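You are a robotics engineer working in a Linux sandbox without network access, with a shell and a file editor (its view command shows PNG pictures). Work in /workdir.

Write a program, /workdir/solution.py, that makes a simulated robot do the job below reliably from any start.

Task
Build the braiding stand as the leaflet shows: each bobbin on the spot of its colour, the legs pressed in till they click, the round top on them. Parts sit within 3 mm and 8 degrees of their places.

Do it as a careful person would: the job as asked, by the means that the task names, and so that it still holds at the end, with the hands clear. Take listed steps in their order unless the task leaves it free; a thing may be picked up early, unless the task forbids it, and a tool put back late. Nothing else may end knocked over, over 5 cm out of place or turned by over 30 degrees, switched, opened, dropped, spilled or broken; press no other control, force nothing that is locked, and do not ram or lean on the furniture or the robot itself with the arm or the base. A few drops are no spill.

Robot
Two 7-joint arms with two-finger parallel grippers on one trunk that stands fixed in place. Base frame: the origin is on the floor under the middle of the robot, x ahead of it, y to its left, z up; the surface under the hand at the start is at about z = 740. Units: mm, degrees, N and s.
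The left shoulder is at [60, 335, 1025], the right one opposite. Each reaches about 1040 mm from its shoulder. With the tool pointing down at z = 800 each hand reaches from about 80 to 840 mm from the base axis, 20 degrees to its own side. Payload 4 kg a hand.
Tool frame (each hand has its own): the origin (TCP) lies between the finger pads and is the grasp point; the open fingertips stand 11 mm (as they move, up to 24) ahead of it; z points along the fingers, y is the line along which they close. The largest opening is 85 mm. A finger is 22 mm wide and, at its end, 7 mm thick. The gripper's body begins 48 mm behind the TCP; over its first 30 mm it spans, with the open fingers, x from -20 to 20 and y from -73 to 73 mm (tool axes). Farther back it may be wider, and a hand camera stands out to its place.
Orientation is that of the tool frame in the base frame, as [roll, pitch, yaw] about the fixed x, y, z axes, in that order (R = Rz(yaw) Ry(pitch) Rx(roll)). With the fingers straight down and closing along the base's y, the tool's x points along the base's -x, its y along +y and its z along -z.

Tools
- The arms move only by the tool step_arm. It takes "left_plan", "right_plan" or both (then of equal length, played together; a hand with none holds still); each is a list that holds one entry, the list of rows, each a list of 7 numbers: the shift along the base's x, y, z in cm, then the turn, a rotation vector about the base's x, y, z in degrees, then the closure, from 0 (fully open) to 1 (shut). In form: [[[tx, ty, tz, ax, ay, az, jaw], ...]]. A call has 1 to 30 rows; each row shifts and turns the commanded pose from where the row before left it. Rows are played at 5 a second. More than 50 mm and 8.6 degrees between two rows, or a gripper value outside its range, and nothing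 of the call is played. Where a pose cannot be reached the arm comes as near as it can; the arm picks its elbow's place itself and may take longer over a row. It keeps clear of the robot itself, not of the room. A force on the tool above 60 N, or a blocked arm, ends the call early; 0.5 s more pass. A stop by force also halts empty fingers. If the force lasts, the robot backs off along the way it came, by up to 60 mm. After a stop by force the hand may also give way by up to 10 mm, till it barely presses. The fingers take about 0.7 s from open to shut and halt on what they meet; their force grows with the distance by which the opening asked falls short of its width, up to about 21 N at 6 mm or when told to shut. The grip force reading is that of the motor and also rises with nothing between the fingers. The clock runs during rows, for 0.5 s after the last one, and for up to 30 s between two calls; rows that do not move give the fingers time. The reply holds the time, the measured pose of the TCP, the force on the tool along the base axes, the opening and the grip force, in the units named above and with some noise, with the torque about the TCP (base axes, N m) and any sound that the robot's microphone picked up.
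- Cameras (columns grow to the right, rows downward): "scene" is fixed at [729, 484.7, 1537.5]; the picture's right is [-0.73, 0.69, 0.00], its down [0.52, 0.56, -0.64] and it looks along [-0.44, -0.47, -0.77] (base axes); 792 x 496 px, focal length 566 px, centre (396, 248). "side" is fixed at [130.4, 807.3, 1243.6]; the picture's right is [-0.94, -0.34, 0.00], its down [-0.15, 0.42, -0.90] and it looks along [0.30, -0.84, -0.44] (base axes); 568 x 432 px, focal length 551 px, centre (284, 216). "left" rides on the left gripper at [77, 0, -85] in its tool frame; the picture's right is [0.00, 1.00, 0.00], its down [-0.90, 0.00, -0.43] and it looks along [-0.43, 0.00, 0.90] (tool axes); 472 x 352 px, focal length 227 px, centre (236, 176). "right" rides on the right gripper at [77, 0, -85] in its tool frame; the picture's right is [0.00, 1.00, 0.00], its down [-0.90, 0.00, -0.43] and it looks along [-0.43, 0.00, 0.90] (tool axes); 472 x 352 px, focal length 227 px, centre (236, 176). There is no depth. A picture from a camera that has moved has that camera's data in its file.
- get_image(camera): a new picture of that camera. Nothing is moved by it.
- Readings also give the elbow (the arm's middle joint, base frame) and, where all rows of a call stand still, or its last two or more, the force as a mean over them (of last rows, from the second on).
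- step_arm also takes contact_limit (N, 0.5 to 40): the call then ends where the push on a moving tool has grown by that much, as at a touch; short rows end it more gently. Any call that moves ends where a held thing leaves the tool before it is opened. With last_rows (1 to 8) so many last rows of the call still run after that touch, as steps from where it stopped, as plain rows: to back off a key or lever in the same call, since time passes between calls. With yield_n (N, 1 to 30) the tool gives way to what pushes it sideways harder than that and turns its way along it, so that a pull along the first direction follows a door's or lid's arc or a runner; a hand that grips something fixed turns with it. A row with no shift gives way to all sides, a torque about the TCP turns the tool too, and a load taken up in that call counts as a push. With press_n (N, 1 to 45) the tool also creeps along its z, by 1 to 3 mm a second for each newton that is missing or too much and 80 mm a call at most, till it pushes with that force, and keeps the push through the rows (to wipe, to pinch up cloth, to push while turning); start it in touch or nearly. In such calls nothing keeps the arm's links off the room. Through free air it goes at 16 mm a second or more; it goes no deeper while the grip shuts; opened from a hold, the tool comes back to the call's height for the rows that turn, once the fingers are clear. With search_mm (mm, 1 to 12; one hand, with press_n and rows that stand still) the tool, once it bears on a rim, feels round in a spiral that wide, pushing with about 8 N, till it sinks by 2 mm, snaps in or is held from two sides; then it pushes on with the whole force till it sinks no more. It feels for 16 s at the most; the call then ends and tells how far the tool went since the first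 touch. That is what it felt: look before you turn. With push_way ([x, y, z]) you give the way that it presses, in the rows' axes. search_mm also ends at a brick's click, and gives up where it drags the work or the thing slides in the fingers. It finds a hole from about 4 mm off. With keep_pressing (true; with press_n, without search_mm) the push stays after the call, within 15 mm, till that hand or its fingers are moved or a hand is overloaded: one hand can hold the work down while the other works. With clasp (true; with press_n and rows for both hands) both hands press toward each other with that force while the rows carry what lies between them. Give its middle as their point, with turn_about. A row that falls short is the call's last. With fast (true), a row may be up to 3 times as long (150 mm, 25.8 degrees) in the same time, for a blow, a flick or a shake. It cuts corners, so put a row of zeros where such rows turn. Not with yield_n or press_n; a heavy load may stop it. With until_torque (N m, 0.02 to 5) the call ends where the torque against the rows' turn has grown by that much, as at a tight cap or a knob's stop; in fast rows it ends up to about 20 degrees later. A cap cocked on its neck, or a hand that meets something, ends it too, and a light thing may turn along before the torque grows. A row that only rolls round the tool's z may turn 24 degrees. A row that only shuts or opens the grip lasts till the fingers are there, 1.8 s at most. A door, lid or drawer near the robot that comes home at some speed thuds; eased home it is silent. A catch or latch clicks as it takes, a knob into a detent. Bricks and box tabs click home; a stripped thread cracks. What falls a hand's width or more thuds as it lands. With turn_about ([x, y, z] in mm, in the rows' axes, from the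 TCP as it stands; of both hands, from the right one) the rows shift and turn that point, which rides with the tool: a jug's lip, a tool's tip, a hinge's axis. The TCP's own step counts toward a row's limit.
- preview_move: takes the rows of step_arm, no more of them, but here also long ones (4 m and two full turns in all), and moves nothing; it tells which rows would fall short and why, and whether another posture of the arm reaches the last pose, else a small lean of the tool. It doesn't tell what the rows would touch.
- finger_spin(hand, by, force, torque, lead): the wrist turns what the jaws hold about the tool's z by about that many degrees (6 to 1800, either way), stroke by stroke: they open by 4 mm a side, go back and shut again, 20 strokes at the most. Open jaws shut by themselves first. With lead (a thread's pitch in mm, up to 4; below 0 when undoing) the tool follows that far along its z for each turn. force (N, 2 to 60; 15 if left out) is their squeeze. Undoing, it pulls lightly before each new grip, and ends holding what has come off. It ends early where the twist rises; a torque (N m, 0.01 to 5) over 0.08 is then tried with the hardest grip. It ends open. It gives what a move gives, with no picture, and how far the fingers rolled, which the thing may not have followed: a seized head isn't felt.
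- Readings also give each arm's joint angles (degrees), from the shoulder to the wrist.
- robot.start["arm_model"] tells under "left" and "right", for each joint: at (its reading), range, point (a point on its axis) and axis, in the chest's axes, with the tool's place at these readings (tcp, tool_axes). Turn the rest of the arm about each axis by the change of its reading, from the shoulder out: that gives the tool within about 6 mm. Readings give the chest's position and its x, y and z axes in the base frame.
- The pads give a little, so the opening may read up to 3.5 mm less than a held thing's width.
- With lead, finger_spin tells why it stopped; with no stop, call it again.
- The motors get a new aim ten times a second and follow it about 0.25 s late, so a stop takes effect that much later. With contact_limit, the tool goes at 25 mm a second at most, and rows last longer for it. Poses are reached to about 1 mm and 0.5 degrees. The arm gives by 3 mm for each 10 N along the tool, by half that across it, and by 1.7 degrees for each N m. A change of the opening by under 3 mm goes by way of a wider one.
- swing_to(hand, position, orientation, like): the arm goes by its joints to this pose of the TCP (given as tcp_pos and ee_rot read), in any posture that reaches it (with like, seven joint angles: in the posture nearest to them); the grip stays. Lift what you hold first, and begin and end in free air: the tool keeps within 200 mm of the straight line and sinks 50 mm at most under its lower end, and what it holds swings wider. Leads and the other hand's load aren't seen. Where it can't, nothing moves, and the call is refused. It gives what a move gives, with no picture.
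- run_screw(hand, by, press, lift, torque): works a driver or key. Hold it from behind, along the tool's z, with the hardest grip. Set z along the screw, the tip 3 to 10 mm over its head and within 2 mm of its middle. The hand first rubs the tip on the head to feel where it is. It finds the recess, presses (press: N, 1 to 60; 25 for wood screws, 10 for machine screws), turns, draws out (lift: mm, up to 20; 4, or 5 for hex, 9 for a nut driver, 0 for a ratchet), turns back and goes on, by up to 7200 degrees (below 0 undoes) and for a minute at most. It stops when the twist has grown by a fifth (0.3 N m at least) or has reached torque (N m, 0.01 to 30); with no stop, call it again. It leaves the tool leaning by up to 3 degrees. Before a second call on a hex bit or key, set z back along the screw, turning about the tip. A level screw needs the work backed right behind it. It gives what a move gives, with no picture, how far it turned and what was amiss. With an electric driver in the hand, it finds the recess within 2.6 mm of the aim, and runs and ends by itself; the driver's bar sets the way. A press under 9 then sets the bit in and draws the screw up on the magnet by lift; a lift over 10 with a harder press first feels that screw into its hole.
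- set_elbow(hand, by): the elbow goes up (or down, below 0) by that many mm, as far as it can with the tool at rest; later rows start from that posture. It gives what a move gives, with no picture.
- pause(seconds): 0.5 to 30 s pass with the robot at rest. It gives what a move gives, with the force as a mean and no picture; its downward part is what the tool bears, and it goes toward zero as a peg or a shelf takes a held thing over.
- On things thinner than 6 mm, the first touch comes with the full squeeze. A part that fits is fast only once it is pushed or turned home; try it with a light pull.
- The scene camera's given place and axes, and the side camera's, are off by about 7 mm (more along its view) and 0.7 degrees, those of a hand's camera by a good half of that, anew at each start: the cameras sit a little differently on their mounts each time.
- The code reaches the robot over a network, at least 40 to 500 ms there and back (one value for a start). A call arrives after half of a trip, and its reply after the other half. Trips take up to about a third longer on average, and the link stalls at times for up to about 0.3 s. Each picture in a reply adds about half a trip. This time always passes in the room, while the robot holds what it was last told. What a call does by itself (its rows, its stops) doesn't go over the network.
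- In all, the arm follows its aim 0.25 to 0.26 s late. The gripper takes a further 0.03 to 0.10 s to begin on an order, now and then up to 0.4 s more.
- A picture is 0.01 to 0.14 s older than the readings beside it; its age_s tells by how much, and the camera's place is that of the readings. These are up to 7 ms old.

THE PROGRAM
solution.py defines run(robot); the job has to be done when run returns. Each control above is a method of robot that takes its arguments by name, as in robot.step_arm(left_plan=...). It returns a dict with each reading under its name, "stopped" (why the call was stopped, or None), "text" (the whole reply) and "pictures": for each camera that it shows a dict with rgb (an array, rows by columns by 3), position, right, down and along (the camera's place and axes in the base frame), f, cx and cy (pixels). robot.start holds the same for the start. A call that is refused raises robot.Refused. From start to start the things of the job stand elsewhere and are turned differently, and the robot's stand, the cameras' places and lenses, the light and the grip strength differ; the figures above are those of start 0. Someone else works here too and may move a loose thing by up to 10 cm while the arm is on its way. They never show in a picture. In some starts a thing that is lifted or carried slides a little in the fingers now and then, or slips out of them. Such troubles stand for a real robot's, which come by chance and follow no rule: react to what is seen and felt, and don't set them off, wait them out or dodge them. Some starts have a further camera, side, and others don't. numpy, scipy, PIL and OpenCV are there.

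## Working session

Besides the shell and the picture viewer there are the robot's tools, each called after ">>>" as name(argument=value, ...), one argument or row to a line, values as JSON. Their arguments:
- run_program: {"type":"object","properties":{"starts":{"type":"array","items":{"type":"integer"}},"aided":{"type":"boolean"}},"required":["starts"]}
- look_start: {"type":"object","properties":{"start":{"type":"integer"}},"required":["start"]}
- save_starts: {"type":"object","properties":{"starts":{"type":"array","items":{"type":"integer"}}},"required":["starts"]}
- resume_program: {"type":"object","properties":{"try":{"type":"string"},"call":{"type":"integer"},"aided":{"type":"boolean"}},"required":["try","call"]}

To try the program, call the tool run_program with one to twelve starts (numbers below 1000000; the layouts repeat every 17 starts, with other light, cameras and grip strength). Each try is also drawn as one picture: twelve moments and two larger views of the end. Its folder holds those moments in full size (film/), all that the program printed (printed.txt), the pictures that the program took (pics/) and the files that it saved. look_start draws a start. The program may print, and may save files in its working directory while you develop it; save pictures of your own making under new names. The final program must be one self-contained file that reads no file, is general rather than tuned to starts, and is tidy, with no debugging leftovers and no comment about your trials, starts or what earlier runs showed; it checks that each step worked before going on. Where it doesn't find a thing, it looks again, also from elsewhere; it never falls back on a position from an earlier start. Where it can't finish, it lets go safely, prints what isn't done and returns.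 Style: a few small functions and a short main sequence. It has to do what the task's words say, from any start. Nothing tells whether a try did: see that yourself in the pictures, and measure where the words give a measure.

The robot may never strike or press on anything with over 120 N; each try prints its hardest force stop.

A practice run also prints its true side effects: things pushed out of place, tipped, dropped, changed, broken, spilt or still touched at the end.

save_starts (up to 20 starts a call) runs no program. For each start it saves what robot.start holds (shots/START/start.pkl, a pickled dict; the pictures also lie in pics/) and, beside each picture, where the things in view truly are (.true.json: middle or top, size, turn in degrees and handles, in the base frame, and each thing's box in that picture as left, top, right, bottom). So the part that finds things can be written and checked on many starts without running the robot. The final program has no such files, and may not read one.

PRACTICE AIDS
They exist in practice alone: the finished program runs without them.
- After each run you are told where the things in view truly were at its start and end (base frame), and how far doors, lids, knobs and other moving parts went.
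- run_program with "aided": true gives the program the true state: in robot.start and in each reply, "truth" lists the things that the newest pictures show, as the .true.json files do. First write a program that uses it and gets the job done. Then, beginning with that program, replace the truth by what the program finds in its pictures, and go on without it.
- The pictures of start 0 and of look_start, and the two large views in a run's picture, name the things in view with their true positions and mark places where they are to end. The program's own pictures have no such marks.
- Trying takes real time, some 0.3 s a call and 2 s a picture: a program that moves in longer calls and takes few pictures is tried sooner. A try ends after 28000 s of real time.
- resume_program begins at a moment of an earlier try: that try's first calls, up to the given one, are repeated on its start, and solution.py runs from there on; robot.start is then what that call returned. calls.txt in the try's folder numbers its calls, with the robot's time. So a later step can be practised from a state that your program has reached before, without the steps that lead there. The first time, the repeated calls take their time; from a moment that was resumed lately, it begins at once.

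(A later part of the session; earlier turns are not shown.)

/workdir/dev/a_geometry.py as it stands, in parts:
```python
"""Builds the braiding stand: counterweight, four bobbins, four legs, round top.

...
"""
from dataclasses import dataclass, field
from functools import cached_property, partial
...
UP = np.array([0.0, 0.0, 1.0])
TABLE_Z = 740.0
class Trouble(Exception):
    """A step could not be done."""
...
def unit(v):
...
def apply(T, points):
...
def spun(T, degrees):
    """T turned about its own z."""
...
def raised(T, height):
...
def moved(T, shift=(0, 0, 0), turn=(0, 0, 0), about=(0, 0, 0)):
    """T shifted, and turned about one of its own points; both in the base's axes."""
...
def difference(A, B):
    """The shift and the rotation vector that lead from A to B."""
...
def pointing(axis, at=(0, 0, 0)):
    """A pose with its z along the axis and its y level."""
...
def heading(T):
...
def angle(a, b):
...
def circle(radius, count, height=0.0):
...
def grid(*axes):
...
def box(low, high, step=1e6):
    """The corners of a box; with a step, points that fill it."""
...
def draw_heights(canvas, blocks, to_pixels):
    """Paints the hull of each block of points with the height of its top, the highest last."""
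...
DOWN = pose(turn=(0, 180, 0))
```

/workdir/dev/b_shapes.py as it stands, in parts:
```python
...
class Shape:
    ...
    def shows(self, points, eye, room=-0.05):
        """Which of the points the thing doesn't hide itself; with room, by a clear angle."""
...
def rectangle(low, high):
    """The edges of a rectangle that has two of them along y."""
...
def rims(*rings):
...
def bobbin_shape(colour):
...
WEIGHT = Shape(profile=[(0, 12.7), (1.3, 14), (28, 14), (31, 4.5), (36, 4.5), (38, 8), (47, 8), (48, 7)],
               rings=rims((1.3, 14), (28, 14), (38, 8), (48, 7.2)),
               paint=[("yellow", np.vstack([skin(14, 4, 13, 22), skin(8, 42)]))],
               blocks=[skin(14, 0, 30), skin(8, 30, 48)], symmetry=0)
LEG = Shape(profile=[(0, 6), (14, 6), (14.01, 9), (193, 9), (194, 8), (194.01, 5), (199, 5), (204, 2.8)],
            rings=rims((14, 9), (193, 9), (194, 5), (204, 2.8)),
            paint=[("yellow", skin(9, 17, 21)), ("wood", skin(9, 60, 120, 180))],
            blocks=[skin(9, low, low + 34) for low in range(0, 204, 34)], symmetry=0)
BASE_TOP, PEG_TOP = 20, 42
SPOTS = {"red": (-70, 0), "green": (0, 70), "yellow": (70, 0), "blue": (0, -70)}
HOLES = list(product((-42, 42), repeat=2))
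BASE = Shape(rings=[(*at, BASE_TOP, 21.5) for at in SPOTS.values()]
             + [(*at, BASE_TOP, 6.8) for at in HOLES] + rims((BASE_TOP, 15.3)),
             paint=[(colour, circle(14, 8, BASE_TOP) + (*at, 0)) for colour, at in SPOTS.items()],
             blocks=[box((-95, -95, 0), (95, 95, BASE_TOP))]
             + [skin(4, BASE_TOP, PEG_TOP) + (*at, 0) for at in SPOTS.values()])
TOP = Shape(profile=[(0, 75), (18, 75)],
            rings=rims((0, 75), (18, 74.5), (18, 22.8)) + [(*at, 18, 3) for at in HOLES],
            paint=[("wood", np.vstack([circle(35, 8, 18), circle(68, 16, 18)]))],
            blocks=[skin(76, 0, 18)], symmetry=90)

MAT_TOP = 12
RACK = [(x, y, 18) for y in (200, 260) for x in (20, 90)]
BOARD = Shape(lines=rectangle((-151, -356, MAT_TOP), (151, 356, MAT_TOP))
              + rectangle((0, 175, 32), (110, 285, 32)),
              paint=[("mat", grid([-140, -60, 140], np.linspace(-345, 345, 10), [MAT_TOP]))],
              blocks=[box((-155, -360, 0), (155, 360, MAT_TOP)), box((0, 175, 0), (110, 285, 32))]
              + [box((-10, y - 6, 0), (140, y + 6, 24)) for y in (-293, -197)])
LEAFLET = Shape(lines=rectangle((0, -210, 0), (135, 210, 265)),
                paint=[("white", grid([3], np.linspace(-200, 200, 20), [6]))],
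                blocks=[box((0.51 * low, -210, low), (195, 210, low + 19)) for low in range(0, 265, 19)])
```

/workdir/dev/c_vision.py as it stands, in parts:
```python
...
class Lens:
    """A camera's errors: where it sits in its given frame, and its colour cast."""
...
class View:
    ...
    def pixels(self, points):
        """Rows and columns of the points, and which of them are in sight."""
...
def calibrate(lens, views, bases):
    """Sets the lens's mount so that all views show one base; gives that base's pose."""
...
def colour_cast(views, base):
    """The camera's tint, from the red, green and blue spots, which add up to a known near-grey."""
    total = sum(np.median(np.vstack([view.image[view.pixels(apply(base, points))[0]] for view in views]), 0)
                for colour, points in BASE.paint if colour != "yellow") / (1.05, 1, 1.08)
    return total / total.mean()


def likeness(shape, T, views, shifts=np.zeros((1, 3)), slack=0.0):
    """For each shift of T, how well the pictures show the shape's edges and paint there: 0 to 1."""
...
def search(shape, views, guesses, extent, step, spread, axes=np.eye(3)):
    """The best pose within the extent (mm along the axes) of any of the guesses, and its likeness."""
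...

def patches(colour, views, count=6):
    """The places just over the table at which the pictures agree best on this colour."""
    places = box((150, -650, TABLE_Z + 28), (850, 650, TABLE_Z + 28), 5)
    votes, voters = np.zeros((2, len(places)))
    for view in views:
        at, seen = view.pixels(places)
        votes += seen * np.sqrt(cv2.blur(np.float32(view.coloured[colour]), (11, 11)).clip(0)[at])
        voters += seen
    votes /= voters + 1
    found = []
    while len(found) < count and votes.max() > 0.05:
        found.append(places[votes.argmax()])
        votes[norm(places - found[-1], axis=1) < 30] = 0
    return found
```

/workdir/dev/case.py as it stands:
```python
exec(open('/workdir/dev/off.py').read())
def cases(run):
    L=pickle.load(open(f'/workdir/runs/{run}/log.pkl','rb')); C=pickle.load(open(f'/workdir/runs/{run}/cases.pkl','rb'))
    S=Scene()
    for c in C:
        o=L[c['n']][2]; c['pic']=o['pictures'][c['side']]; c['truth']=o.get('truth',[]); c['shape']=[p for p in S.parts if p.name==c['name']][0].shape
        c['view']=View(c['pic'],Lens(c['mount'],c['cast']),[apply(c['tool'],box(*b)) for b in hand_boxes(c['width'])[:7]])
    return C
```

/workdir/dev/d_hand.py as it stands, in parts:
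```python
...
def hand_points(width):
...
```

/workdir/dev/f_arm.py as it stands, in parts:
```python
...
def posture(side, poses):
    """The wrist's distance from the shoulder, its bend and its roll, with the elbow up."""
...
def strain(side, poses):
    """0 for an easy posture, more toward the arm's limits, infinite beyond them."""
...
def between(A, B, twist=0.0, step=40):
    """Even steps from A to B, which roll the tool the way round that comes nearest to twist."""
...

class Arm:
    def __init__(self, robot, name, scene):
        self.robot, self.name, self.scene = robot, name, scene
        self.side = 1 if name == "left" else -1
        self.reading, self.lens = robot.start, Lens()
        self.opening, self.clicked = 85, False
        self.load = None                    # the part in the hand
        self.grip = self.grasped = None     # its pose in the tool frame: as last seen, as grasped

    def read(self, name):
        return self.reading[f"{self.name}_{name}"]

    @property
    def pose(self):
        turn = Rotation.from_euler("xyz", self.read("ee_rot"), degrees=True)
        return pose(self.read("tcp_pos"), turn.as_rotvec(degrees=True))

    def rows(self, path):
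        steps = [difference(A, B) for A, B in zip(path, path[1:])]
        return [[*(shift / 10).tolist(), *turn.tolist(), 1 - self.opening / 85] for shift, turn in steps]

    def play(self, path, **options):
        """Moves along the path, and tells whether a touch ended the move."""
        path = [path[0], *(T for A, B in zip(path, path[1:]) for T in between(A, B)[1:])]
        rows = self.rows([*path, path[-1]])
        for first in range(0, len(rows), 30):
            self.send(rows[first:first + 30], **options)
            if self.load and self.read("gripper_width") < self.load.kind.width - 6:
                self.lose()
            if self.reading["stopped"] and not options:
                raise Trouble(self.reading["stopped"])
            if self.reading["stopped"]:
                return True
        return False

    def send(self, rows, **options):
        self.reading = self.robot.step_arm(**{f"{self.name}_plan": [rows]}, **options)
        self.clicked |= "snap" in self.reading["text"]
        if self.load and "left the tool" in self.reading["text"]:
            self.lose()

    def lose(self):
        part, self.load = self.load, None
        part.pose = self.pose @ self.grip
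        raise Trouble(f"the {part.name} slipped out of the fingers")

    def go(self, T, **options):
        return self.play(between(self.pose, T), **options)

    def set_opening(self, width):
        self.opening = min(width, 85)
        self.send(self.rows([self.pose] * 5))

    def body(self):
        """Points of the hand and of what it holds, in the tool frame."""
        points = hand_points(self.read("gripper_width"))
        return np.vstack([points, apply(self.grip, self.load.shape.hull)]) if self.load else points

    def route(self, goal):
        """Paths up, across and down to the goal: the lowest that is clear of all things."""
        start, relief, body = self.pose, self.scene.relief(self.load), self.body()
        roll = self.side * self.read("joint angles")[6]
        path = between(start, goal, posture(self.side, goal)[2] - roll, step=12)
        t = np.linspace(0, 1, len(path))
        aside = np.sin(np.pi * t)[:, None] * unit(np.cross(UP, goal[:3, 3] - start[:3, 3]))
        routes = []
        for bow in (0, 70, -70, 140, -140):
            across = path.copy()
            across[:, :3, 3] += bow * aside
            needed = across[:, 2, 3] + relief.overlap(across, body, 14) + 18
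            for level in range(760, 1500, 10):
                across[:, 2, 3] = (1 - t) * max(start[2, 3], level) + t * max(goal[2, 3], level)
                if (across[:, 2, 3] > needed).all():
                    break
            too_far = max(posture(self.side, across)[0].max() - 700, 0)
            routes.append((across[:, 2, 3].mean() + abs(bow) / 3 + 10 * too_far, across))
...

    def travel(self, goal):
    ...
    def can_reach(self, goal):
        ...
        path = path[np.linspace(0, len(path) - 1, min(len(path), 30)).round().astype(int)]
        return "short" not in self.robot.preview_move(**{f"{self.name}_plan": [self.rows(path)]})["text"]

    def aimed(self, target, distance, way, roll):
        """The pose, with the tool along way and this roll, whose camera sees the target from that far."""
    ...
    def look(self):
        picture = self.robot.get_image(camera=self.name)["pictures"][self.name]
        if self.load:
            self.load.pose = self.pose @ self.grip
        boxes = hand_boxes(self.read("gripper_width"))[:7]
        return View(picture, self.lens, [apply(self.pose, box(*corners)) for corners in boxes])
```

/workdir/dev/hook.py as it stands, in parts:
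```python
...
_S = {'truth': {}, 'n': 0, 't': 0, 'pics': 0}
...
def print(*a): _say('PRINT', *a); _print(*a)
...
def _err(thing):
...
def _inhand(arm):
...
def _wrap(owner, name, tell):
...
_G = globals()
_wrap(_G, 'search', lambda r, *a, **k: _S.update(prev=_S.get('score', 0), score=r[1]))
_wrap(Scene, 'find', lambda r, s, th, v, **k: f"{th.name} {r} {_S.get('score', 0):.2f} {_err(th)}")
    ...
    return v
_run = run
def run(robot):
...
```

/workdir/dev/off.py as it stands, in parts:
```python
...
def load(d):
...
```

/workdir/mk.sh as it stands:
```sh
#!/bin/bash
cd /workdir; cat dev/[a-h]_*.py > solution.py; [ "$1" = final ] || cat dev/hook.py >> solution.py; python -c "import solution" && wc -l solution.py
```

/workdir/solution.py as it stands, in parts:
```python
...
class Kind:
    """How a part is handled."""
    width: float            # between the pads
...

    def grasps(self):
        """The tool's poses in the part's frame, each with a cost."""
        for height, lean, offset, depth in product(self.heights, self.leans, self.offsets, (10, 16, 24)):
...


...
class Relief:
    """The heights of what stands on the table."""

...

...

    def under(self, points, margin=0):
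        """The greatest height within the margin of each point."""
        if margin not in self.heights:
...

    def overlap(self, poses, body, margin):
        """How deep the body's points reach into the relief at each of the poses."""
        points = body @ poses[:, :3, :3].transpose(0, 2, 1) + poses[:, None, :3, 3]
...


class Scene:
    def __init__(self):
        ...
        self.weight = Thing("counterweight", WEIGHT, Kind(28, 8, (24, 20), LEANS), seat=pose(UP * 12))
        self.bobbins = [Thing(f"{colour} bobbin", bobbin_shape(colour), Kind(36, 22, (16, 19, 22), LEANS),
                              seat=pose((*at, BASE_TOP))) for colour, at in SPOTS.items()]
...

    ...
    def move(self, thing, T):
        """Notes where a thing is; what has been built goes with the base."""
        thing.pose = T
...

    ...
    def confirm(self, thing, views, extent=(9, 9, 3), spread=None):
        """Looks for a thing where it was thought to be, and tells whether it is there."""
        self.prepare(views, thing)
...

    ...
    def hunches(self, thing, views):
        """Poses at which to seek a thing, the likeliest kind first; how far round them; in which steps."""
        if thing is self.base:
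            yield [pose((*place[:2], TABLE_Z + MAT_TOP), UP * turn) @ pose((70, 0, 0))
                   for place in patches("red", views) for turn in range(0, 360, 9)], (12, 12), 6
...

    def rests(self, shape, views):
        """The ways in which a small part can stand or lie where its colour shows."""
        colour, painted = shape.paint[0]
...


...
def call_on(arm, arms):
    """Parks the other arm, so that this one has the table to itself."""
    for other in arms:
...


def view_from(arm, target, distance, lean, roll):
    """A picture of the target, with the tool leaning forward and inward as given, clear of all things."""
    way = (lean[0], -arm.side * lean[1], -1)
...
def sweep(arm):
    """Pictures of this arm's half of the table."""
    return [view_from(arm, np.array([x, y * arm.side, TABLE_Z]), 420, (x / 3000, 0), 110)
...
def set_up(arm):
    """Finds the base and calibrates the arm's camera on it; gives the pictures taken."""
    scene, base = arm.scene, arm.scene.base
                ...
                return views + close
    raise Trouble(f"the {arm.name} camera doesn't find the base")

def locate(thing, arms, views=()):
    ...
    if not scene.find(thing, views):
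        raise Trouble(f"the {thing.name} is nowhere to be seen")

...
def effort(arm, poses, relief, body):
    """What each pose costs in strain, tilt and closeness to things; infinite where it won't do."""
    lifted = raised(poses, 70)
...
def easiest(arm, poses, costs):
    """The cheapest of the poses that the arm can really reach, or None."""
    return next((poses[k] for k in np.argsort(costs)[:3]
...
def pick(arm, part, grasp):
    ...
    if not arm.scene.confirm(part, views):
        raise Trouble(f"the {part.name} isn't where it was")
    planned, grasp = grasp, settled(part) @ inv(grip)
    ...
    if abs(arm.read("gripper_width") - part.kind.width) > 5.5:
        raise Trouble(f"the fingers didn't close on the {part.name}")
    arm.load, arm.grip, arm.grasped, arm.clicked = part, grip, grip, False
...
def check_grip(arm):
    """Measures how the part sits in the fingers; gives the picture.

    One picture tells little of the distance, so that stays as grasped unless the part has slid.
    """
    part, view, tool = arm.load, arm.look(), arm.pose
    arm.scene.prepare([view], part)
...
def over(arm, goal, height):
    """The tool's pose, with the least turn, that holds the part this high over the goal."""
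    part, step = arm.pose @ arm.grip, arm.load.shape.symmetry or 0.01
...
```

```bash
cd /workdir && mkdir -p old && cp dev/[a-h]_*.py old/ && python - <<'E'
def sub(f,a,b):
    s=open(f).read(); assert a in s,(f,a); open(f,'w').write(s.replace(a,b))
f='dev/b_shapes.py'
sub(f,'''             + [(*at, BASE_TOP, 6.8) for at in HOLES] + rims((BASE_TOP, 15.3)),
             paint=[(colour, circle(14, 8, BASE_TOP) + (*at, 0)) for colour, at in SPOTS.items()],
''','''             + [(*at, BASE_TOP, 6.8) for at in HOLES] + rims((BASE_TOP, 15.3)),
             lines=rectangle((-94, -94, BASE_TOP), (94, 94, BASE_TOP)),
             paint=[(colour, circle(19, 12, BASE_TOP) + (*at, 0)) for colour, at in SPOTS.items()],
''')
sub(f,'(18, 74.5), (18, 22.8)','(18, 74), (18, 22.8)')
f='dev/c_vision.py'
sub(f,'''    total = sum(np.median(np.vstack([view.image[view.pixels(apply(base, points))[0]] for view in views]), 0)
                for colour, points in BASE.paint if colour != "yellow") / (1.05, 1, 1.08)
''','''    spots = [apply(base, circle(14, 8, BASE_TOP) + (*SPOTS[colour], 0)) for colour in ("red", "green", "blue")]
    total = sum(np.median(np.vstack([view.image[view.pixels(spot)[0]] for view in views]), 0)
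                for spot in spots) / (1.05, 1, 1.08)
''')
sub(f,'''def patches(colour''','''def steady(near, far):
    """Of two fits, the near one, unless the far one is clearly better."""
    return far if far[1] > near[1] + 0.08 else near


def patches(colour''')
E
cat > dev/e_scene.py <<'E'


# ---------------------------------------------------------------- what stands where

FLAT, FREE = (8, 8, 2, 0.1, 0.1, 3), (6, 6, 5, 8, 8, 8)     # how far a fit may move a thing
GLIMPSED, SEEN, SURE = 0.2, 0.3, 0.45                       # grades of likeness
LEANS = (0, 15, -15, 25, -25, 35, -35, 45, -45, 55, -55, 75, -75, 90, -90)


@dataclass
class Kind:
    """How a part is handled."""
    width: float            # between the pads
    entry: float            # how far it goes into or onto its place
    heights: tuple          # at which the pads may hold it
    leans: tuple = LEANS    # of the tool against the part's axis
    offsets: tuple = (0,)   # of the pads' middle from that axis

    def grasps(self):
        """The tool's poses in the part's frame, each with a cost."""
        for height, lean, offset, depth in product(self.heights, self.leans, self.offsets, (10, 16, 24)):
            if depth < 24 or lean > 30:
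                yield (pose((0, offset, height), (0, lean, 0)) @ DOWN @ pose(UP * -depth),
                       (depth - 10) / 4 + abs(height - self.heights[0]) / 6 + abs(lean) / 10)


@dataclass(eq=False)
class Thing:
    name: str
    shape: Shape
    kind: Kind = None
    seat: np.ndarray = None     # where it is to end, in the frame of the stand's base
    pose: np.ndarray = None     # where it last was
    lost: bool = True           # it has to be looked for
    done: bool = False

    @property
    def middle(self):
        return apply(self.pose, self.shape.middle)

    def variants(self):
        """Other poses that look much like the thing's own."""
        if self.shape is BASE:
            return [spun(self.pose, turn) for turn in range(-6, 7, 2)]
        if self.shape is TOP:
            return [spun(self.pose, turn) for turn in range(-45, 45, 3)]
        tilts = np.array([1, 2, 3]) * (1.5 if self.shape is LEG else 10)
        return [moved(self.pose, turn=tilt * self.pose[:3, :3] @ way, about=self.shape.middle)
                for tilt in tilts for way in circle(1, 8)]


class Relief:
    """The heights of what stands on the table."""

    def __init__(self, blocks, floor):
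        heights = draw_heights(np.zeros((1000, 700), np.float32), blocks, self.cells)
        self.heights = {0: np.maximum(heights, np.float32(floor))}

    @staticmethod
    def cells(points):
        return np.clip((points[..., :2] + (300, 1000)) / 2, 0, (699, 999))

    def under(self, points, margin=0):
        """The greatest height within the margin of each point."""
        if margin not in self.heights:
            disc = cv2.getStructuringElement(cv2.MORPH_ELLIPSE, (margin + 1, margin + 1))
            self.heights[margin] = cv2.dilate(self.heights[0], disc)
        column, row = np.moveaxis(self.cells(points).round().astype(int), -1, 0)
        return self.heights[margin][row, column]

    def overlap(self, poses, body, margin):
        """How deep the body's points reach into the relief at each of the poses."""
        points = body @ poses[:, :3, :3].transpose(0, 2, 1) + poses[:, None, :3, 3]
        return (self.under(points, margin) - points[..., 2]).max(1)


class Scene:
    def __init__(self):
        self.base, self.board = Thing("base", BASE), Thing("board", BOARD)
        self.leaflet = Thing("leaflet", LEAFLET)
        self.weight = Thing("counterweight", WEIGHT, Kind(28, 8, (24, 20)), pose(UP * 12))
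        self.bobbins = [Thing(f"{colour} bobbin", bobbin_shape(colour), Kind(36, 22, (16, 19, 22)),
                              pose((*at, BASE_TOP))) for colour, at in SPOTS.items()]
        self.legs = [Thing(f"leg {n}", LEG, Kind(18, 14, (172,))) for n in range(1, 5)]
        self.top = Thing("round top", TOP, Kind(55, 10, (14,), (0, 12, -12), (47.5, -47.5)), pose(UP * 200))
        self.things = [self.base, self.board, self.leaflet, self.top, *self.legs, *self.bobbins, self.weight]

    @property
    def parts(self):
        """In the leaflet's order."""
        return [self.weight, *self.bobbins, *self.legs, self.top]

    def place_of(self, part):
        return self.base.pose @ part.seat

    def blocks(self, *without):
        return [apply(thing.pose, block) for thing in self.things
                if thing.pose is not None and thing not in without for block in thing.shape.blocks]

    def relief(self, *without, least=0):
        """As long as the tall things aren't found, they are taken to stand everywhere."""
        if self.board.lost or self.leaflet.lost:
            return Relief([], TABLE_Z + 275)
        return Relief(self.blocks(*without), self.board.pose[2, 3] + least)

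    def move(self, thing, T):
        """Notes where a thing is; what has been built goes with the base."""
        thing.pose, thing.lost = T, False
        for part in self.parts:
            if part.done:
                part.pose = self.place_of(part)

    def prepare(self, views, thing):
        blocks = self.blocks(thing, self.board)
        for view in views:
            view.prepare(blocks)

    def confirm(self, thing, views):
        """Looks for a thing where it was thought to be, and tells whether it is there."""
        self.prepare(views, thing)
        T, score = self.refine(thing, views)
        thing.lost = score < SEEN
        if not thing.lost:
            self.move(thing, T)
        return not thing.lost

    def refine(self, thing, views):
        """The pose near the thing's own that suits the pictures, and its likeness."""
        shape, T = thing.shape, thing.pose
        if thing is self.base:
            return steady(search(shape, views, [T], (0, 0, 0), 3, (2, 2, 0.5, 0.05, 0.05, 1)),
                          search(shape, views, thing.variants(), (12, 12, 0), 3, FLAT))
        others = search(shape, views, thing.variants(), (9, 9, 6), 3, FREE)
        return others if thing is self.top else steady(search(shape, views, [T], (9, 9, 6), 3, FREE), others)

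    def find(self, thing, views):
        """The thing's likeliest pose anywhere in the pictures, and its likeness."""
        self.prepare(views, thing)
        taken = [part.middle for part in self.parts if part is not thing and not part.lost]
        best = None, 0
        for guesses, extent, step in self.hunches(thing, views):
            guesses = [T for T in guesses if all(norm(apply(T, thing.shape.middle) - at) > 18 for at in taken)]
            if guesses:
                found = search(thing.shape, views, guesses, (*extent, 0), step, FREE if thing.kind else FLAT)
                best = max(best, found, key=lambda pair: pair[1])
            if best[1] > SURE:
                break
        if thing.kind and best[1]:
            best = self.refine(replace(thing, pose=best[0]), views)
        return (self.top_end_up(thing.shape, best[0]), best[1]) if thing in self.bobbins and best[1] else best

    def hunches(self, thing, views):
        """Poses at which to seek a thing, the likeliest kind first; how far round them; in which steps."""
        if thing is self.base:
            yield [pose((*place[:2], TABLE_Z + MAT_TOP), UP * turn) @ pose((70, 0, 0))
                   for place in patches("red", views) for turn in range(0, 360, 6)], (18, 18), 6
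        elif thing is self.board:
            yield [spun(raised(self.base.pose, -MAT_TOP), turn) for turn in range(-35, 36, 5)], (140, 140), 12
        elif thing is self.leaflet:
            yield [pose((680, 0, TABLE_Z), UP * turn) for turn in range(-35, 36, 5)], (220, 300), 16
        elif thing is self.top:
            yield [self.place_of(thing)], (20, 20), 4
            yield [raised(self.board.pose, height) for height in (24, MAT_TOP, 0)], (225, 450), 9
        else:
            yield [self.board.pose @ pose(hole) for hole in RACK if thing in self.legs], (4, 4), 4
            seat = [] if thing.seat is None else [self.place_of(thing)]
            yield seat + self.rests(thing.shape, views), (12, 12), 4

    def rests(self, shape, views):
        """The ways in which a small part can stand or lie where its colour shows."""
        colour, painted = shape.paint[0]
        radius, height = shape.hull[:, 0].max(), painted[:, 2].mean()
        ground, poses = self.relief(*self.parts, self.leaflet), []
        for place in patches(colour, views):
            for level in np.unique(ground.under(place + circle(15, 6))):
                poses.append(pose((*place[:2], level)))
                poses += [pointing(way, (*place[:2], level + radius) - height * way)
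                          for way in circle(1, 72 if shape is LEG else 18)]
        return poses

    def top_end_up(self, shape, T):
        """A bobbin's ends look alike. One that has tipped off the board has its top away from it."""
        outward = (apply(inv(self.board.pose) @ T, shape.middle) / (*BOARD_HALF, np.inf)) ** 9
        if T[:3, 2] @ (unit(self.board.pose[:3, :3] @ outward) + 2 * UP) > 0:
            return T
        return moved(T, turn=180 * T[:3, 1], about=shape.middle)

    def settled(self, part):
        """The part's pose with its y level; made upright or level, and set on the ground, if it nearly is."""
        height, axis = part.kind.heights[0], part.pose[:3, 2]
        held = apply(part.pose, UP * height)
        if angle(axis, UP) < 10:
            axis = UP
        elif abs(axis[2]) < 0.05:
            axis = unit(axis * (1, 1, 0))
        T = pointing(axis, held - height * axis)
        gap = self.relief(*self.parts).under(held) - apply(T, part.shape.hull)[:, 2].min()
        return raised(T, gap) if abs(gap) < 5 else T

    def free_spot(self, part):
        """The roomiest pose on the mat for the part: upright, or if it lies, with its top to the side."""
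        relief, hull, spots = self.relief(part), part.shape.hull, []
        for x, y in grid(range(-120, 121, 15), range(-320, 321, 20)):
            T = pointing(UP if part.pose[2, 2] > 0.7 else (0, np.sign(y), 0))
            T = moved(T, (x, y, 0) - apply(T, part.shape.middle))
            if (abs(apply(T, hull)[:, :2]) < BOARD_HALF - 12).all():
                T = self.board.pose @ raised(T, MAT_TOP - apply(T, hull)[:, 2].min())
                room = sum(relief.overlap(T[None], hull, margin)[0] < 3 for margin in (10, 20, 30, 50, 80))
                spots.append((room - norm(apply(T, part.shape.middle) - part.middle) / 500, T))
        return max(spots, key=lambda spot: spot[0])[1]

    def in_place(self, part):
        """Whether the part is seen down in its seat, which leaves it less play than is allowed."""
        off = inv(self.place_of(part)) @ part.pose
        return norm(off[:2, 3]) < 4.5 and abs(off[2, 3]) < 5 and angle(off[:3, 2], UP) < 8
E
python - <<'E'
def sub(f,a,b):
    s=open(f).read(); assert a in s,(f,a); open(f,'w').write(s.replace(a,b))
sub('dev/a_geometry.py','from dataclasses import dataclass, field','from contextlib import suppress\nfrom dataclasses import dataclass, field, replace')
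sub('dev/b_shapes.py','MAT_TOP = 12\n','MAT_TOP, BOARD_HALF = 12, np.array([155, 360])\n')
sub('dev/b_shapes.py','box((-155, -360, 0), (155, 360, MAT_TOP))','box((*-BOARD_HALF, 0), (*BOARD_HALF, MAT_TOP))')
sub('dev/e_scene.py','''        if thing is self.base:
            return steady(''','''        if shape is BASE:
            return steady(''')
sub('dev/e_scene.py','return others if thing is self.top else','return others if shape is TOP else')
f='dev/f_arm.py'
s=open(f).read()
a=s.index('class Arm:'); b=s.index('    def go(self')
s=s[:a]+'''class Arm:
    def __init__(self, robot, name, scene):
        self.robot, self.name, self.scene = robot, name, scene
        self.side = 1 if name == "left" else -1
        self.reading, self.lens = robot.start, Lens()
        self.opening = 85
        self.load = self.origin = None      # the part in the hand, and where it was taken from
        self.grip = None                    # its pose in the tool frame
        self.clicked = False                # it has been heard to click

    def read(self, name):
        return self.reading[f"{self.name}_{name}"]

    @property
    def pose(self):
        turn = Rotation.from_euler("xyz", self.read("ee_rot"), degrees=True)
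        return pose(self.read("tcp_pos"), turn.as_rotvec(degrees=True))

    def call(self, control, **arguments):
        try:
            reply = getattr(self.robot, control)(**arguments)
        except self.robot.Refused as refusal:
            raise Trouble(f"{control} was refused: {refusal}") from refusal
        self.clicked |= "snap" in reply["text"]
        return reply

    def plan(self, path):
        """The path as the rows of a call."""
        steps = [difference(A, B) for A, B in zip(path, path[1:])]
        rows = [[*(shift / 10).tolist(), *turn.tolist(), 1 - self.opening / 85] for shift, turn in steps]
        return {f"{self.name}_plan": [rows]}

    def play(self, path, **options):
        """Moves along the path, and tells whether a touch ended the move."""
        path = [path[0], *(T for A, B in zip(path, path[1:]) for T in between(A, B)[1:]), path[-1]]
        for first in range(0, len(path) - 1, 30):
            self.reading = self.call("step_arm", **self.plan(path[first:first + 31]), **options)
            self.check_load()
            if self.reading["stopped"] and not options:
                raise Trouble(self.reading["stopped"])
            if self.reading["stopped"]:
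                return True
        return False

    def check_load(self):
        part = self.load
        if part:
            part.pose = self.pose @ self.grip
            if "left the tool" in self.reading["text"] or self.read("gripper_width") < part.kind.width - 7:
                part.lost, self.load = True, None
                raise Trouble(f"the {part.name} slipped out of the fingers")

'''+s[b:]
s=s.replace('''        self.send(self.rows([self.pose] * 5))
''','''        self.play([self.pose] * 4)

    def press(self, force, **options):
        self.play([self.pose] * 6, press_n=force, push_way=[0, 0, -1], **options)
''')
s=s.replace('self.scene.relief(self.load), self.body()','self.scene.relief(self.load, least=50), self.body()')
s=s.replace('''self.robot.preview_move(**{f"{self.name}_plan": [self.rows(path)]})["text"]''','''self.call("preview_move", **self.plan(path))["text"]''')
s=s.replace('''        picture = self.robot.get_image(camera=self.name)["pictures"][self.name]
        if self.load:
            self.load.pose = self.pose @ self.grip
''','''        picture = self.call("get_image", camera=self.name)["pictures"][self.name]
''')
open(f,'w').write(s)
E
cat > dev/g_job.py <<'E'


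# ---------------------------------------------------------------- looking about

def call_on(arm, arms):
    """Parks the other arm, so that this one has the table to itself."""
    for other in arms:
        place = pose((330, 500 * other.side, 1100)) @ DOWN
        if other is not arm and norm(other.pose[:3, 3] - place[:3, 3]) > 10:
            roll = np.clip(other.side * other.read("joint angles")[6], -110, 110)
            other.travel(spun(place, roll - posture(other.side, place)[2]))


def view_from(arm, target, distance, lean, roll):
    """A picture of the target, with the tool leaning forward and inward as given, clear of all things."""
    way = (lean[0], -arm.side * lean[1], -1)
    T = arm.aimed(target, distance, way, roll * np.sign(arm.side * arm.read("joint angles")[6]))
    arm.travel(raised(T, max(0, arm.scene.relief().overlap(T[None], arm.body(), 20)[0] + 20)))
    return arm.look()


def view_beside(arm, T):
    """A picture from a little to the side of this pose; with one from the pose, it tells distances."""
    aside = np.array([T @ pose((0, y, 0)) for y in (-70, 70)])
    lifts = np.maximum(arm.scene.relief(least=50).overlap(aside, arm.body(), 14) + 20, 0)
    best = np.argmin(lifts + posture(arm.side, aside)[0] / 4)
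    arm.travel(raised(aside[best], lifts[best]))
    return arm.look()


def sweep(arm, arms):
    """Pictures of this arm's half of the table."""
    call_on(arm, arms)
    return [view_from(arm, np.array([x, y * arm.side, TABLE_Z]), 420, (x / 3000, 0), 110)
            for x, y in ((330, 380), (620, 380), (620, 90), (330, 90))]


def circle_round(place, arms, arm=None):
    """Pictures of one place from several sides; unless an arm is named, by the nearer one."""
    arm = arm or max(arms, key=lambda arm: arm.side * place[1])
    call_on(arm, arms)
    return [view_from(arm, np.array([*place[:2], TABLE_Z + MAT_TOP]), 350, lean, roll)
            for lean, roll in (((0.1, 0.45), 130), ((0.4, 0), 75), ((0, 0.1), 15), ((0.25, -0.15), 130))]


def set_up(arm, arms):
    """Finds the base and calibrates the arm's camera on it; gives the pictures taken."""
    scene = arm.scene
    for _ in range(3):
        views = sweep(arm, arms)
        T, score = max((scene.find(scene.base, [view]) for view in views), key=lambda pair: pair[1])
        if score > SEEN:
            close = circle_round(T[:3, 3], arms, arm)
            T = calibrate(arm.lens, close, [search(BASE, [view], [T], (18, 18, 0), 6, FLAT)[0] for view in close])
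            if min(likeness(BASE, T, [view])[0] for view in close) > SURE:
                arm.lens.cast = colour_cast(close, T)
                scene.move(scene.base, T)
                return views + close
            arm.lens.mount = pose()
    raise Trouble(f"the {arm.name} camera doesn't find the base")


def locate(thing, arms, views=()):
    """Finds a thing in these pictures or near where it last was, else anywhere on the table."""
    scene, views = arms[0].scene, list(views) or circle_round(thing.middle, arms)
    for next_arm in [*arms, None]:
        T, score = scene.find(thing, views)
        if GLIMPSED < score < SURE:
            views += circle_round(apply(T, thing.shape.middle), arms)
            T, score = scene.find(thing, views)
        if score > (SURE if next_arm else SEEN):
            return scene.move(thing, T)
        if next_arm:
            views += sweep(next_arm, arms)
    raise Trouble(f"the {thing.name} is nowhere to be seen")


def survey(scene, arms):
    views = [view for arm in arms for view in set_up(arm, arms)]
    for thing in scene.things:
        if thing.lost:
            locate(thing, arms, views)


def inspect(scene, arms):
    """Looks the stand over; what isn't seen in its place counts as not done."""
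    views = circle_round(scene.base.middle, arms)
    if not scene.confirm(scene.base, views):
        locate(scene.base, arms, views)
    for part in [scene.weight, *scene.bobbins, scene.top]:
        part.done = False
        part.done = scene.confirm(part, views) and scene.in_place(part)
        part.lost = not part.done


# ---------------------------------------------------------------- choosing a grasp

SPARE = 14      # the fingers open this much wider than a part


def turns(T, step):
    return np.array([spun(T, degrees) for degrees in range(0, 360, step or 15)])


def effort(arm, poses, relief, body):
    """What each pose costs in strain, tilt and closeness to things; infinite where it won't do."""
    tilt = np.degrees(np.arccos(-poses[:, 2, 2].clip(-1, 1)))
    cost = np.maximum(strain(arm.side, poses), strain(arm.side, raised(poses, 70))) + (tilt / 40) ** 2
    cost += abs(posture(arm.side, poses)[2] - arm.side * arm.read("joint angles")[6]) / 400
    cost[(tilt > 60) | (abs(poses[:, 2, 1]) > 0.15)] = np.inf
    for margin, price in ((4, np.inf), (8, 2), (16, 1)):
        open_ = np.isfinite(cost)
        cost[open_] += np.where(relief.overlap(poses[open_], body, margin) > -1.5, price, 0)
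    return cost


def easiest(arm, poses, costs):
    """The cheapest of the poses that the arm can really reach, or None."""
    return next((poses[k] for k in np.argsort(costs)[:3]
                 if np.isfinite(costs[k]) and arm.can_reach(poses[k])), None)


def hand_about(part):
    """Points of a hand that opens and shuts on the part."""
    return np.vstack([hand_points(part.kind.width + SPARE), hand_points(part.kind.width)])


def choose_grasp(part, goal, arms):
    """An arm and a pose from which it can bring the part to the goal, or None."""
    scene, plans = arms[0].scene, []
    relief, body, places = scene.relief(part), hand_about(part), [turns(T, 0) for T in (scene.settled(part), goal)]
    for arm, (grasp, cost) in product(arms, part.kind.grasps()):
        ends = [place @ grasp for place in places]
        costs = [effort(arm, poses, relief, body) for poses in ends]
        plans.append((cost + costs[0].min() + costs[1].min(), arm, ends, costs))
    for cost, arm, ends, costs in sorted(plans, key=lambda plan: plan[0])[:8]:
        if np.isfinite(cost):
            call_on(arm, arms)
            start, end = map(partial(easiest, arm), ends, costs)
            if start is not None and end is not None:
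                return arm, start
    return None


# ---------------------------------------------------------------- handling a part

def aim(arm, part, grasp):
    """Measures the part anew from two close places, and gives the grasp set right by that."""
    scene = arm.scene
    grip = inv(scene.settled(part)) @ grasp
    views = [view_beside(arm, raised(grasp, 70))]
    arm.travel(raised(grasp, 55))
    if not scene.confirm(part, [*views, arm.look()]):
        raise Trouble(f"the {part.name} isn't where it was")
    planned, grasp = grasp, scene.settled(part) @ grip
    if norm(difference(planned, grasp)[1]) > 12 or scene.relief(part).overlap(grasp[None], hand_about(part), 2) > 1:
        raise Trouble(f"the {part.name} needs another grasp")
    return grasp


def pick(arm, part, grasp):
    arm.set_opening(part.kind.width + SPARE)
    grasp = aim(arm, part, grasp)
    arm.go(raised(grasp, 40))
    if arm.go(grasp, contact_limit=4):
        arm.go(raised(arm.pose, 1))
    part.lost = True
    if norm(difference(arm.pose, grasp)[0]) > 6:
        raise Trouble(f"the hand doesn't get to the {part.name}")
    arm.set_opening(0)
    if abs(arm.read("gripper_width") - part.kind.width) > 5.5:
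        raise Trouble(f"the fingers didn't close on the {part.name}")
    arm.origin = part.pose if part.shape is TOP else arm.scene.settled(part)
    arm.load, arm.grip, arm.clicked, part.lost = part, inv(arm.pose) @ arm.origin, False, False
    check_grip(arm, first=True)
    if arm.go(raised(arm.pose, 16), contact_limit=5):
        raise Stuck(f"the {part.name} doesn't come up")
    arm.go(raised(arm.pose, 30))


def check_grip(arm, first=False):
    """Measures how the part sits in the fingers; gives the picture.

    One picture tells little of distance. So at first the part's height is taken as known,
    and later it is taken to slide downward rather than to the side.
    """
    part, view, tool = arm.load, arm.look(), arm.pose
    arm.scene.prepare([view], part)
    axes = np.transpose([np.cross(tool[:3, 1], UP), tool[:3, 1], UP])
    spread = (2.5, 1.5, 0.3, 0.7, 1, 3) if first else (0.5, 0.7, 3, 0.5, 0.3, 2)
    near = search(part.shape, [view], part.variants() if part.shape is TOP else [part.pose],
                  (2, 2, 0) if first else (0, 0, 6), 2, spread, axes)
    swung = [tool @ pose(turn=(0, turn, 0)) @ arm.grip for turn in range(-24, 25, 2)]
    T, score = search(part.shape, [view], swung, (8, 0, 14), 2, (3, 2, 3, 1, 3, 1), axes)
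    T, score = steady(near, (T, score - 0.008 * sum(map(norm, difference(part.pose, T)))))
    if score > SEEN:
        part.pose, arm.grip = T, inv(tool) @ T
    return view


def over(arm, goal, height):
    """The tool's pose, with the least turn, that holds the part this high over the goal."""
    step = arm.load.shape.symmetry or 0.01
    return raised(spun(goal, step * round(heading(inv(goal) @ arm.load.pose) / step)), height) @ inv(arm.grip)


def roomy_pose(arm, goal):
    """The tool's pose that holds the part at the goal, turned so that the hand has room there."""
    part = arm.load
    poses = turns(goal, part.shape.symmetry) @ inv(arm.grip)
    end = easiest(arm, poses, effort(arm, raised(poses, 3), arm.scene.relief(part), hand_about(part)))
    if end is None:
        raise Trouble(f"there is no room for the hand that sets the {part.name} down")
    return end


def check_base(arm):
    """Measures the held part and the base in one picture."""
    if not arm.scene.confirm(arm.scene.base, [check_grip(arm)]):
        raise Trouble("the base isn't where it was")


def line_up(arm):
    """Brings the held part just over its place, steering by the pictures; tells whether the way was free."""
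    part, scene = arm.load, arm.scene
    end = roomy_pose(arm, scene.place_of(part))
    clear_of_base = pose((0, 4.5 * arm.grip[1, 3] * (part is scene.top), 0))
    arm.travel(raised(end @ clear_of_base, part.kind.entry + 40))
    check_base(arm)
    arm.travel(over(arm, scene.place_of(part), part.kind.entry + 28))
    for share in (1, 0.8, 0.6, 0.6):
        shift, turn = difference(arm.pose, over(arm, scene.place_of(part), part.kind.entry + 7))
        if arm.go(moved(arm.pose, share * shift, share * turn), contact_limit=4):
            return False
        (check_grip if part is scene.top else check_base)(arm)
        off = inv(scene.place_of(part)) @ part.pose
        if norm(off[:2, 3]) < 0.9 and angle(off[:3, 2], UP) < 2:
            break
    return True


def lower(arm, goal):
    """Lowers the held part till it bears, feeling for the way in if it stops early; tells whether it is in."""
    part = arm.load

    def short():
        return part.pose[2, 3] - goal[2, 3] > part.kind.entry / 2

    arm.go(raised(arm.pose, goal[2, 3] - part.pose[2, 3] - 12), contact_limit=9)
    if short() and not arm.clicked:
        arm.press(8, search_mm=4)
    return arm.clicked or not short()


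def insert(arm):
    """Puts the held part into its seat, a leg till it clicks; tells whether it went home."""
    if not (line_up(arm) and lower(arm, arm.scene.place_of(arm.load))):
        return False
    if arm.load.shape is LEG and not arm.clicked:
        arm.press(18)
    return arm.clicked or arm.load.shape is not LEG


def let_go(arm):
    """Opens the fingers a little, and takes the hand up and away."""
    arm.load = None
    arm.set_opening(arm.read("gripper_width") + SPARE)
    arm.go(raised(arm.pose, 65))


def set_down(arm, end):
    """Sets the held part down where the tool has this pose."""
    arm.travel(raised(end, 30))
    check_grip(arm)
    arm.go(over(arm, arm.goal, 20))
    let_go(arm)
E
echo
```

```text
(no output)
```

```bash
cd /workdir && python - <<'E'
def sub(f,a,b):
    s=open(f).read(); assert a in s,(f,a); open(f,'w').write(s.replace(a,b))
g='dev/g_job.py'
s=open(g).read()
s=s[:s.index('def lower(arm, goal):')]+'''def lower(arm, goal):
    """Lowers the held part till it bears, feeling for the way in if it stops early; tells whether it is in."""
    part = arm.load

    def is_in():
        return part.clicked or part.pose[2, 3] - goal[2, 3] < part.kind.entry / 2

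    arm.go(raised(arm.pose, goal[2, 3] - part.pose[2, 3] - 12), contact_limit=9)
    if not is_in():
        arm.press(8, search_mm=4)
    return is_in()


def press_home(arm):
    """Presses a leg in till it clicks; if no click is heard, a light pull tells whether it is fast."""
    leg = arm.load
    if not leg.clicked:
        arm.press(18)
    if not leg.clicked:
        leg.clicked = arm.go(raised(arm.pose, 12), contact_limit=4.5)
    return leg.clicked


def insert(arm):
    """Puts the held part into its seat, and tells whether it went home."""
    part = arm.load
    return line_up(arm) and lower(arm, arm.scene.place_of(part)) and (part.shape is not LEG or press_home(arm))


def let_go(arm):
    """Opens the fingers a little, and takes the hand up and away."""
    arm.load = None
    arm.set_opening(arm.read("gripper_width") + SPARE)
    arm.go(raised(arm.pose, 65))


def set_down(arm, goal):
    arm.travel(raised(roomy_pose(arm, goal), 30))
    lower(arm, goal)
    let_go(arm)


def empty_hand(arm):
    """After trouble, what the hand holds goes back where it was, or else straight down till it bears."""
    if arm.load:
        arm.load.lost = True
        with suppress(Trouble):
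            set_down(arm, arm.origin)
    if arm.opening == 0:
        arm.load = None
        if arm.read("gripper_width") > 8:
            arm.go(raised(arm.pose, TABLE_Z - arm.pose[2, 3]), contact_limit=4)
        let_go(arm)


# ---------------------------------------------------------------- the job

def turn_round(part, scene, arms):
    """Lays a part that lies awkwardly where a hand can stand it up."""
    spot = scene.free_spot(part)
    arm, grasp = choose_grasp(part, spot, arms)
    if not arm or part.pose[2, 2] > 0.7:
        part.lost = True
        raise Trouble(f"no hand can bring the {part.name} to its place")
    pick(arm, part, grasp)
    set_down(arm, spot)


def fit_in(part, scene, arms):
    """One go at taking a part and putting it in its seat."""
    arm, grasp = choose_grasp(part, scene.place_of(part), arms)
    if not arm:
        return turn_round(part, scene, arms)
    pick(arm, part, grasp)
    if not any(insert(arm) for _ in range(3)):
        raise Trouble(f"the {part.name} doesn't go into its place")
    let_go(arm)
    if part.shape is not LEG:
        views = [arm.look(), view_beside(arm, arm.pose)]
        if not (scene.confirm(part, views) and scene.in_place(part)):
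            scene.base.lost = part.lost = True
            raise Trouble(f"the {part.name} isn't seen in its place")


def install(part, scene, arms):
    for _ in range(10):
        try:
            for thing in (scene.base, part):
                if thing.lost:
                    locate(thing, arms)
            if part.clicked if part.shape is LEG else scene.in_place(part):
                part.done, part.pose = True, scene.place_of(part)
                return
            fit_in(part, scene, arms)
        except Trouble as trouble:
            print(f"Trying again: {trouble}.")
            for arm in arms:
                empty_hand(arm)
    raise Trouble(f"the {part.name} can't be put in its place")


def share_out_holes(scene):
    """The leg nearest to the base goes to the farthest hole, so that none is carried over another."""
    way = np.mean([leg.middle for leg in scene.legs], 0) - scene.base.middle
    scene.legs.sort(key=lambda leg: leg.middle @ way)
    seats = sorted((pose((*hole, 6)) for hole in HOLES), key=lambda seat: (scene.base.pose @ seat)[:3, 3] @ way)
    for leg, seat in zip(scene.legs, seats):
        leg.seat = seat


def run(robot):
    scene = Scene()
    arms = [Arm(robot, name, scene) for name in ("right", "left")]
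    try:
        survey(scene, arms)
        share_out_holes(scene)
        for _ in range(3):
            for part in scene.to_do():
                install(part, scene, arms)
            inspect(scene, arms)
            if not scene.to_do():
                break
    except Trouble as trouble:
        print(f"Giving up: {trouble}.")
    with suppress(Trouble):
        call_on(None, arms)
    left = ", ".join(part.name for part in scene.to_do())
    print(f"Not in place: {left}." if left else "The braiding stand is built.")
'''
open(g,'w').write(s)
sub(g,'''    arm.load, arm.grip, arm.clicked, part.lost = part, inv(arm.pose) @ arm.origin, False, False
    check_grip(arm, first=True)
    if arm.go(raised(arm.pose, 16), contact_limit=5):
        raise Stuck(f"the {part.name} doesn't come up")
    arm.go(raised(arm.pose, 30))
''','''    arm.load, arm.grip = part, inv(arm.pose) @ arm.origin
    arm.scene.move(part, arm.origin)
    check_grip(arm, first=True)
    arm.go(raised(arm.pose, 45))
''')
sub(g,'''from which it can bring the part to the goal, or None."""''','''from which it can bring the part to the goal; None twice if there is none."""''')
sub(g,'''                return arm, start
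    return None
''','''                return arm, start
    return None, None
''')
f='dev/f_arm.py'
sub(f,'''        self.clicked = False                # it has been heard to click
''','')
sub(f,'''        self.clicked |= "snap" in reply["text"]
''','''        if self.load and self.load.shape is LEG and "snap" in reply["text"]:
            self.load.clicked = True
''')
e='dev/e_scene.py'
sub(e,'''    done: bool = False
''','''    clicked: bool = False
    done: bool = False
''')
sub(e,'''    def place_of(self, part):''','''    def to_do(self):
        return [part for part in self.parts if not part.done]

    def place_of(self, part):''')
sub(e,'''on the mat for the part: upright, or if it lies, with its top to the side."""''','''in which the part can lie on the mat with its top to the side."""''')
sub(e,'''pointing(UP if part.pose[2, 2] > 0.7 else (0, np.sign(y), 0))''','''pointing((0, 1 if y > 0 else -1, 0))''')
h='dev/hook.py'
s=open(h).read()
a=s.index("_wrap(_G, 'search'"); b=s.index("_run = run")
s=s[:a]+'''def _at(th, T): return _err(replace(th, pose=T))
_wrap(_G, 'steady', lambda r, a, b: _S.update(pair=f"{a[1]:.2f}/{b[1]:.2f}{'!' if r is b else ''}"))
_wrap(Scene, 'refine', lambda r, *a: _S.update(score=r[1]))
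_wrap(Scene, 'find', lambda r, s, th, v: (len(v) > 1) and f"{th.name} {r[1]:.2f} {_at(th, r[0])}")
_wrap(Scene, 'confirm', lambda r, s, th, v: f"{th.name} {r} {_S['score']:.2f} ({_S.get('pair')}) {_err(th)}")
_wrap(_G, 'calibrate', lambda r, lens, v, b: f"{np.r_[difference(pose(), lens.mount)]} {[round(float(likeness(BASE, r, [x])[0]), 2) for x in v]} {_at(Thing('base', BASE), r)}")
_wrap(_G, 'check_grip', lambda r, arm, **k: f"{_S['pair']} w {arm.read('gripper_width')} grip {apply(arm.grip, arm.load.shape.middle)} {_inhand(arm)} axis {np.degrees(arm.grip[:2, 2])} {_err(arm.load)} off {apply(inv(arm.scene.place_of(arm.load)), arm.load.pose[:3, 3])}")
_wrap(_G, 'choose_grasp', lambda r, part, *a, **k: f"===== {part.name} " + (f"{r[0].name} {r[1][:3, 3]} z {r[1][:3, 2] * 10} posture {np.array(posture(r[0].side, r[1]))}" if r[0] else 'NONE'))
_wrap(_G, 'insert', lambda r, arm: f"{r} short {arm.load.pose[2, 3] - arm.scene.place_of(arm.load)[2, 3]:.1f}" if arm.load else str(r))
_cases = []
_cg = check_grip
def check_grip(arm, **k):
    prior = arm.grip
    v = _cg(arm, **k)
    _cases.append(dict(n=_S['n'], first=bool(k), name=arm.load.name, side=arm.name, mount=arm.lens.mount, cast=arm.lens.cast, tool=arm.pose, width=arm.read('gripper_width'), prior=prior, grip=arm.grip, base=arm.scene.base.pose, blocks=arm.scene.blocks(arm.load, arm.scene.board, arm.scene.base)))
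    return v
'''+s[b:]
open(h,'w').write(s)
E
./mk.sh
cat > tmp/v.py <<'E'
exec(open('/workdir/dev/case.py').read())
# offline: new check_grip and base confirm on recorded in-hand pictures
class A: pass
import collections
E=collections.defaultdict(list)
for s in map(int,sys.argv[1:]):
    name=None
    for c in cases(f'012_start{s}'):
        S=Scene();S.blocks=lambda *w,c=c:c['blocks']+([apply(a.load.pose,b) for b in a.load.shape.blocks] if w[0] is S.base else [])
        first=c['name']!=name or c['n']-n>12;name=c['name'];n=c['n']
        if first: a=A();a.grip=c['prior']
        a.scene=S;a.pose=c['tool'];a.look=lambda:c['view'];a.load=[p for p in S.parts if p.name==name][0];a.load.pose=a.pose@a.grip
        check_grip(a,first)
        tt=min([t for t in c['truth'] if name.split()[0] in t['name']] or [None],key=lambda t:t and norm(a.load.middle-t['centre']))
        if not tt: continue
        R=a.pose[:3,:3].T
        new=R@(a.load.middle-tt['centre']);old=R@(apply(a.pose@c['grip'],a.load.shape.middle)-tt['centre'])
        k=name.split()[-1] if 'leg' not in name else 'leg'
        E[k].append([*new,*old,angle(a.load.pose[:3,2],UP)-min(tt['tilt'],180-tt['tilt'])])
        if norm(new)>3.5: print(s,n,name,'new',new,'old',old)
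        b=[t for t in c['truth'] if 'base' in t['name']]
        if not first and b:
            S.base.pose=c['base'];S.prepare([c['view']],S.base);T,sc=S.refine(S.base,[c['view']])
            E['base '+k].append([*(apply(T,BASE.middle)-b[0]['centre']),*(apply(c['base'],BASE.middle)-b[0]['centre']),sc])
for k,e in E.items(): e=np.array(e);print(k,len(e),'rms',np.sqrt((e**2).mean(0)),'last min',e[:,-1].min().round(2),np.percentile(e[:,-1],20).round(2))
E
(python tmp/v.py 1 2 3 > tmp/o1 2>&1 & python tmp/v.py 6 7 8 > tmp/o2 2>&1; wait); cat tmp/o1 tmp/o2
```

```text
1231 solution.py
1 197 leg 2 new [-0.24  0.15 10.28] old [-0.37  0.25 -1.3 ]
1 199 leg 2 new [-0.77  0.03 13.9 ] old [-0.29  0.12 -1.78]
1 201 leg 2 new [-0.46 -0.55 19.08] old [-0.04 -0.43 -1.33]
2 58 counterweight new [-2.55 -0.31  3.66] old [ 0.38 -0.32  0.36]
2 216 leg 2 new [-4.71  0.53  8.29] old [ -1.26   0.2  -12.72]
2 221 leg 2 new [-4.5   0.23  8.63] old [ -2.85   0.01 -14.  ]
2 227 leg 2 new [-4.18 -0.46  9.83] old [ 0.3  -0.18 -0.32]
2 230 leg 2 new [-4.22 -0.4  10.37] old [-4.97 -0.45  7.41]
2 232 leg 2 new [-4.25  0.41  9.76] old [-5.47  0.31  7.46]
2 234 leg 2 new [-3.87  0.17  9.67] old [-5.01  0.05  6.93]
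2 375 round top new [-0.63  3.22  2.32] old [-0.66  3.36  2.01]
3 94 red bobbin new [5.45 0.46 3.71] old [-6.76  0.24 12.27]
counterweight 10 rms [1.6  0.53 1.53 0.93 0.51 0.97 0.39] last min -0.71 -0.23
base counterweight 7 rms [0.18 0.56 0.92 0.32 0.42 0.82 0.89] last min 0.87 0.88
bobbin 51 rms [1.08 1.13 1.13 2.27 1.13 3.05 0.37] last min -0.79 -0.28
base bobbin 39 rms [0.77 0.75 0.68 0.83 0.61 0.73 0.82] last min 0.69 0.78
leg 55 rms [1.62 0.82 4.79 1.93 1.04 3.97 0.69] last min -2.67 -0.05
base leg 42 rms [0.82 0.61 1.06 0.82 0.49 1.12 0.71] last min 0.58 0.61
top 13 rms [0.57 1.63 1.71 0.67 1.87 2.13 0.76] last min -1.34 -0.11
base top 10 rms [1.23 0.4  1.11 1.04 0.61 1.15 0.58] last min 0.48 0.49
6 290 leg 2 new [-1.71  0.63  6.63] old [-1.69  0.73  5.44]
6 306 leg 2 new [-0.79 -0.1   5.  ] old [-0.49 -0.07 -2.36]
6 357 round top new [0.43 2.1  3.26] old [0.72 2.24 3.99]
8 53 counterweight new [ 3.2  -1.51 -2.52] old [ 3.26 -1.39 -2.58]
8 58 counterweight new [ 2.24 -2.15 -2.23] old [ 1.92 -2.63 -2.28]
8 61 counterweight new [ 2.57 -2.89 -1.27] old [ 2.47 -2.81 -2.17]
8 63 counterweight new [ 1.43 -2.95 -1.27] old [ 1.74 -2.72 -2.61]
8 111 green bobbin new [ 0.42 -3.4  -2.43] old [ 0.81 -0.74 -1.86]
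8 114 green bobbin new [ 1.11 -3.54 -1.99] old [ 1.63 -1.64 -1.55]
8 264 leg 4 new [ 0.11  0.03 -6.99] old [ 0.65 -0.01 -0.62]
8 268 leg 4 new [ 0.78 -0.29  5.38] old [ 0.92 -0.26 -0.77]
8 291 leg 3 new [0.   0.1  4.09] old [-3.17  0.07  2.39]
counterweight 11 rms [1.5  1.51 1.27 1.51 1.53 1.49 0.46] last min -0.85 -0.6
base counterweight 8 rms [1.74 0.43 0.64 1.44 0.31 0.68 0.91] last min 0.89 0.89
bobbin 39 rms [0.82 1.52 1.11 0.9  1.34 1.22 0.43] last min -1.07 -0.46
base bobbin 27 rms [1.03 0.86 0.65 1.18 0.85 0.71 0.86] last min 0.79 0.83
leg 59 rms [0.58 0.43 1.79 1.79 0.48 2.14 0.36] last min -0.49 0.07
base leg 47 rms [0.45 0.65 1.15 0.47 0.56 1.33 0.68] last min 0.54 0.6
top 15 rms [0.81 1.14 1.94 0.75 1.11 2.23 1.83] last min -4.29 -1.44
base top 11 rms [1.15 0.6  1.03 1.7  2.49 1.45 0.67] last min 0.56 0.61
```

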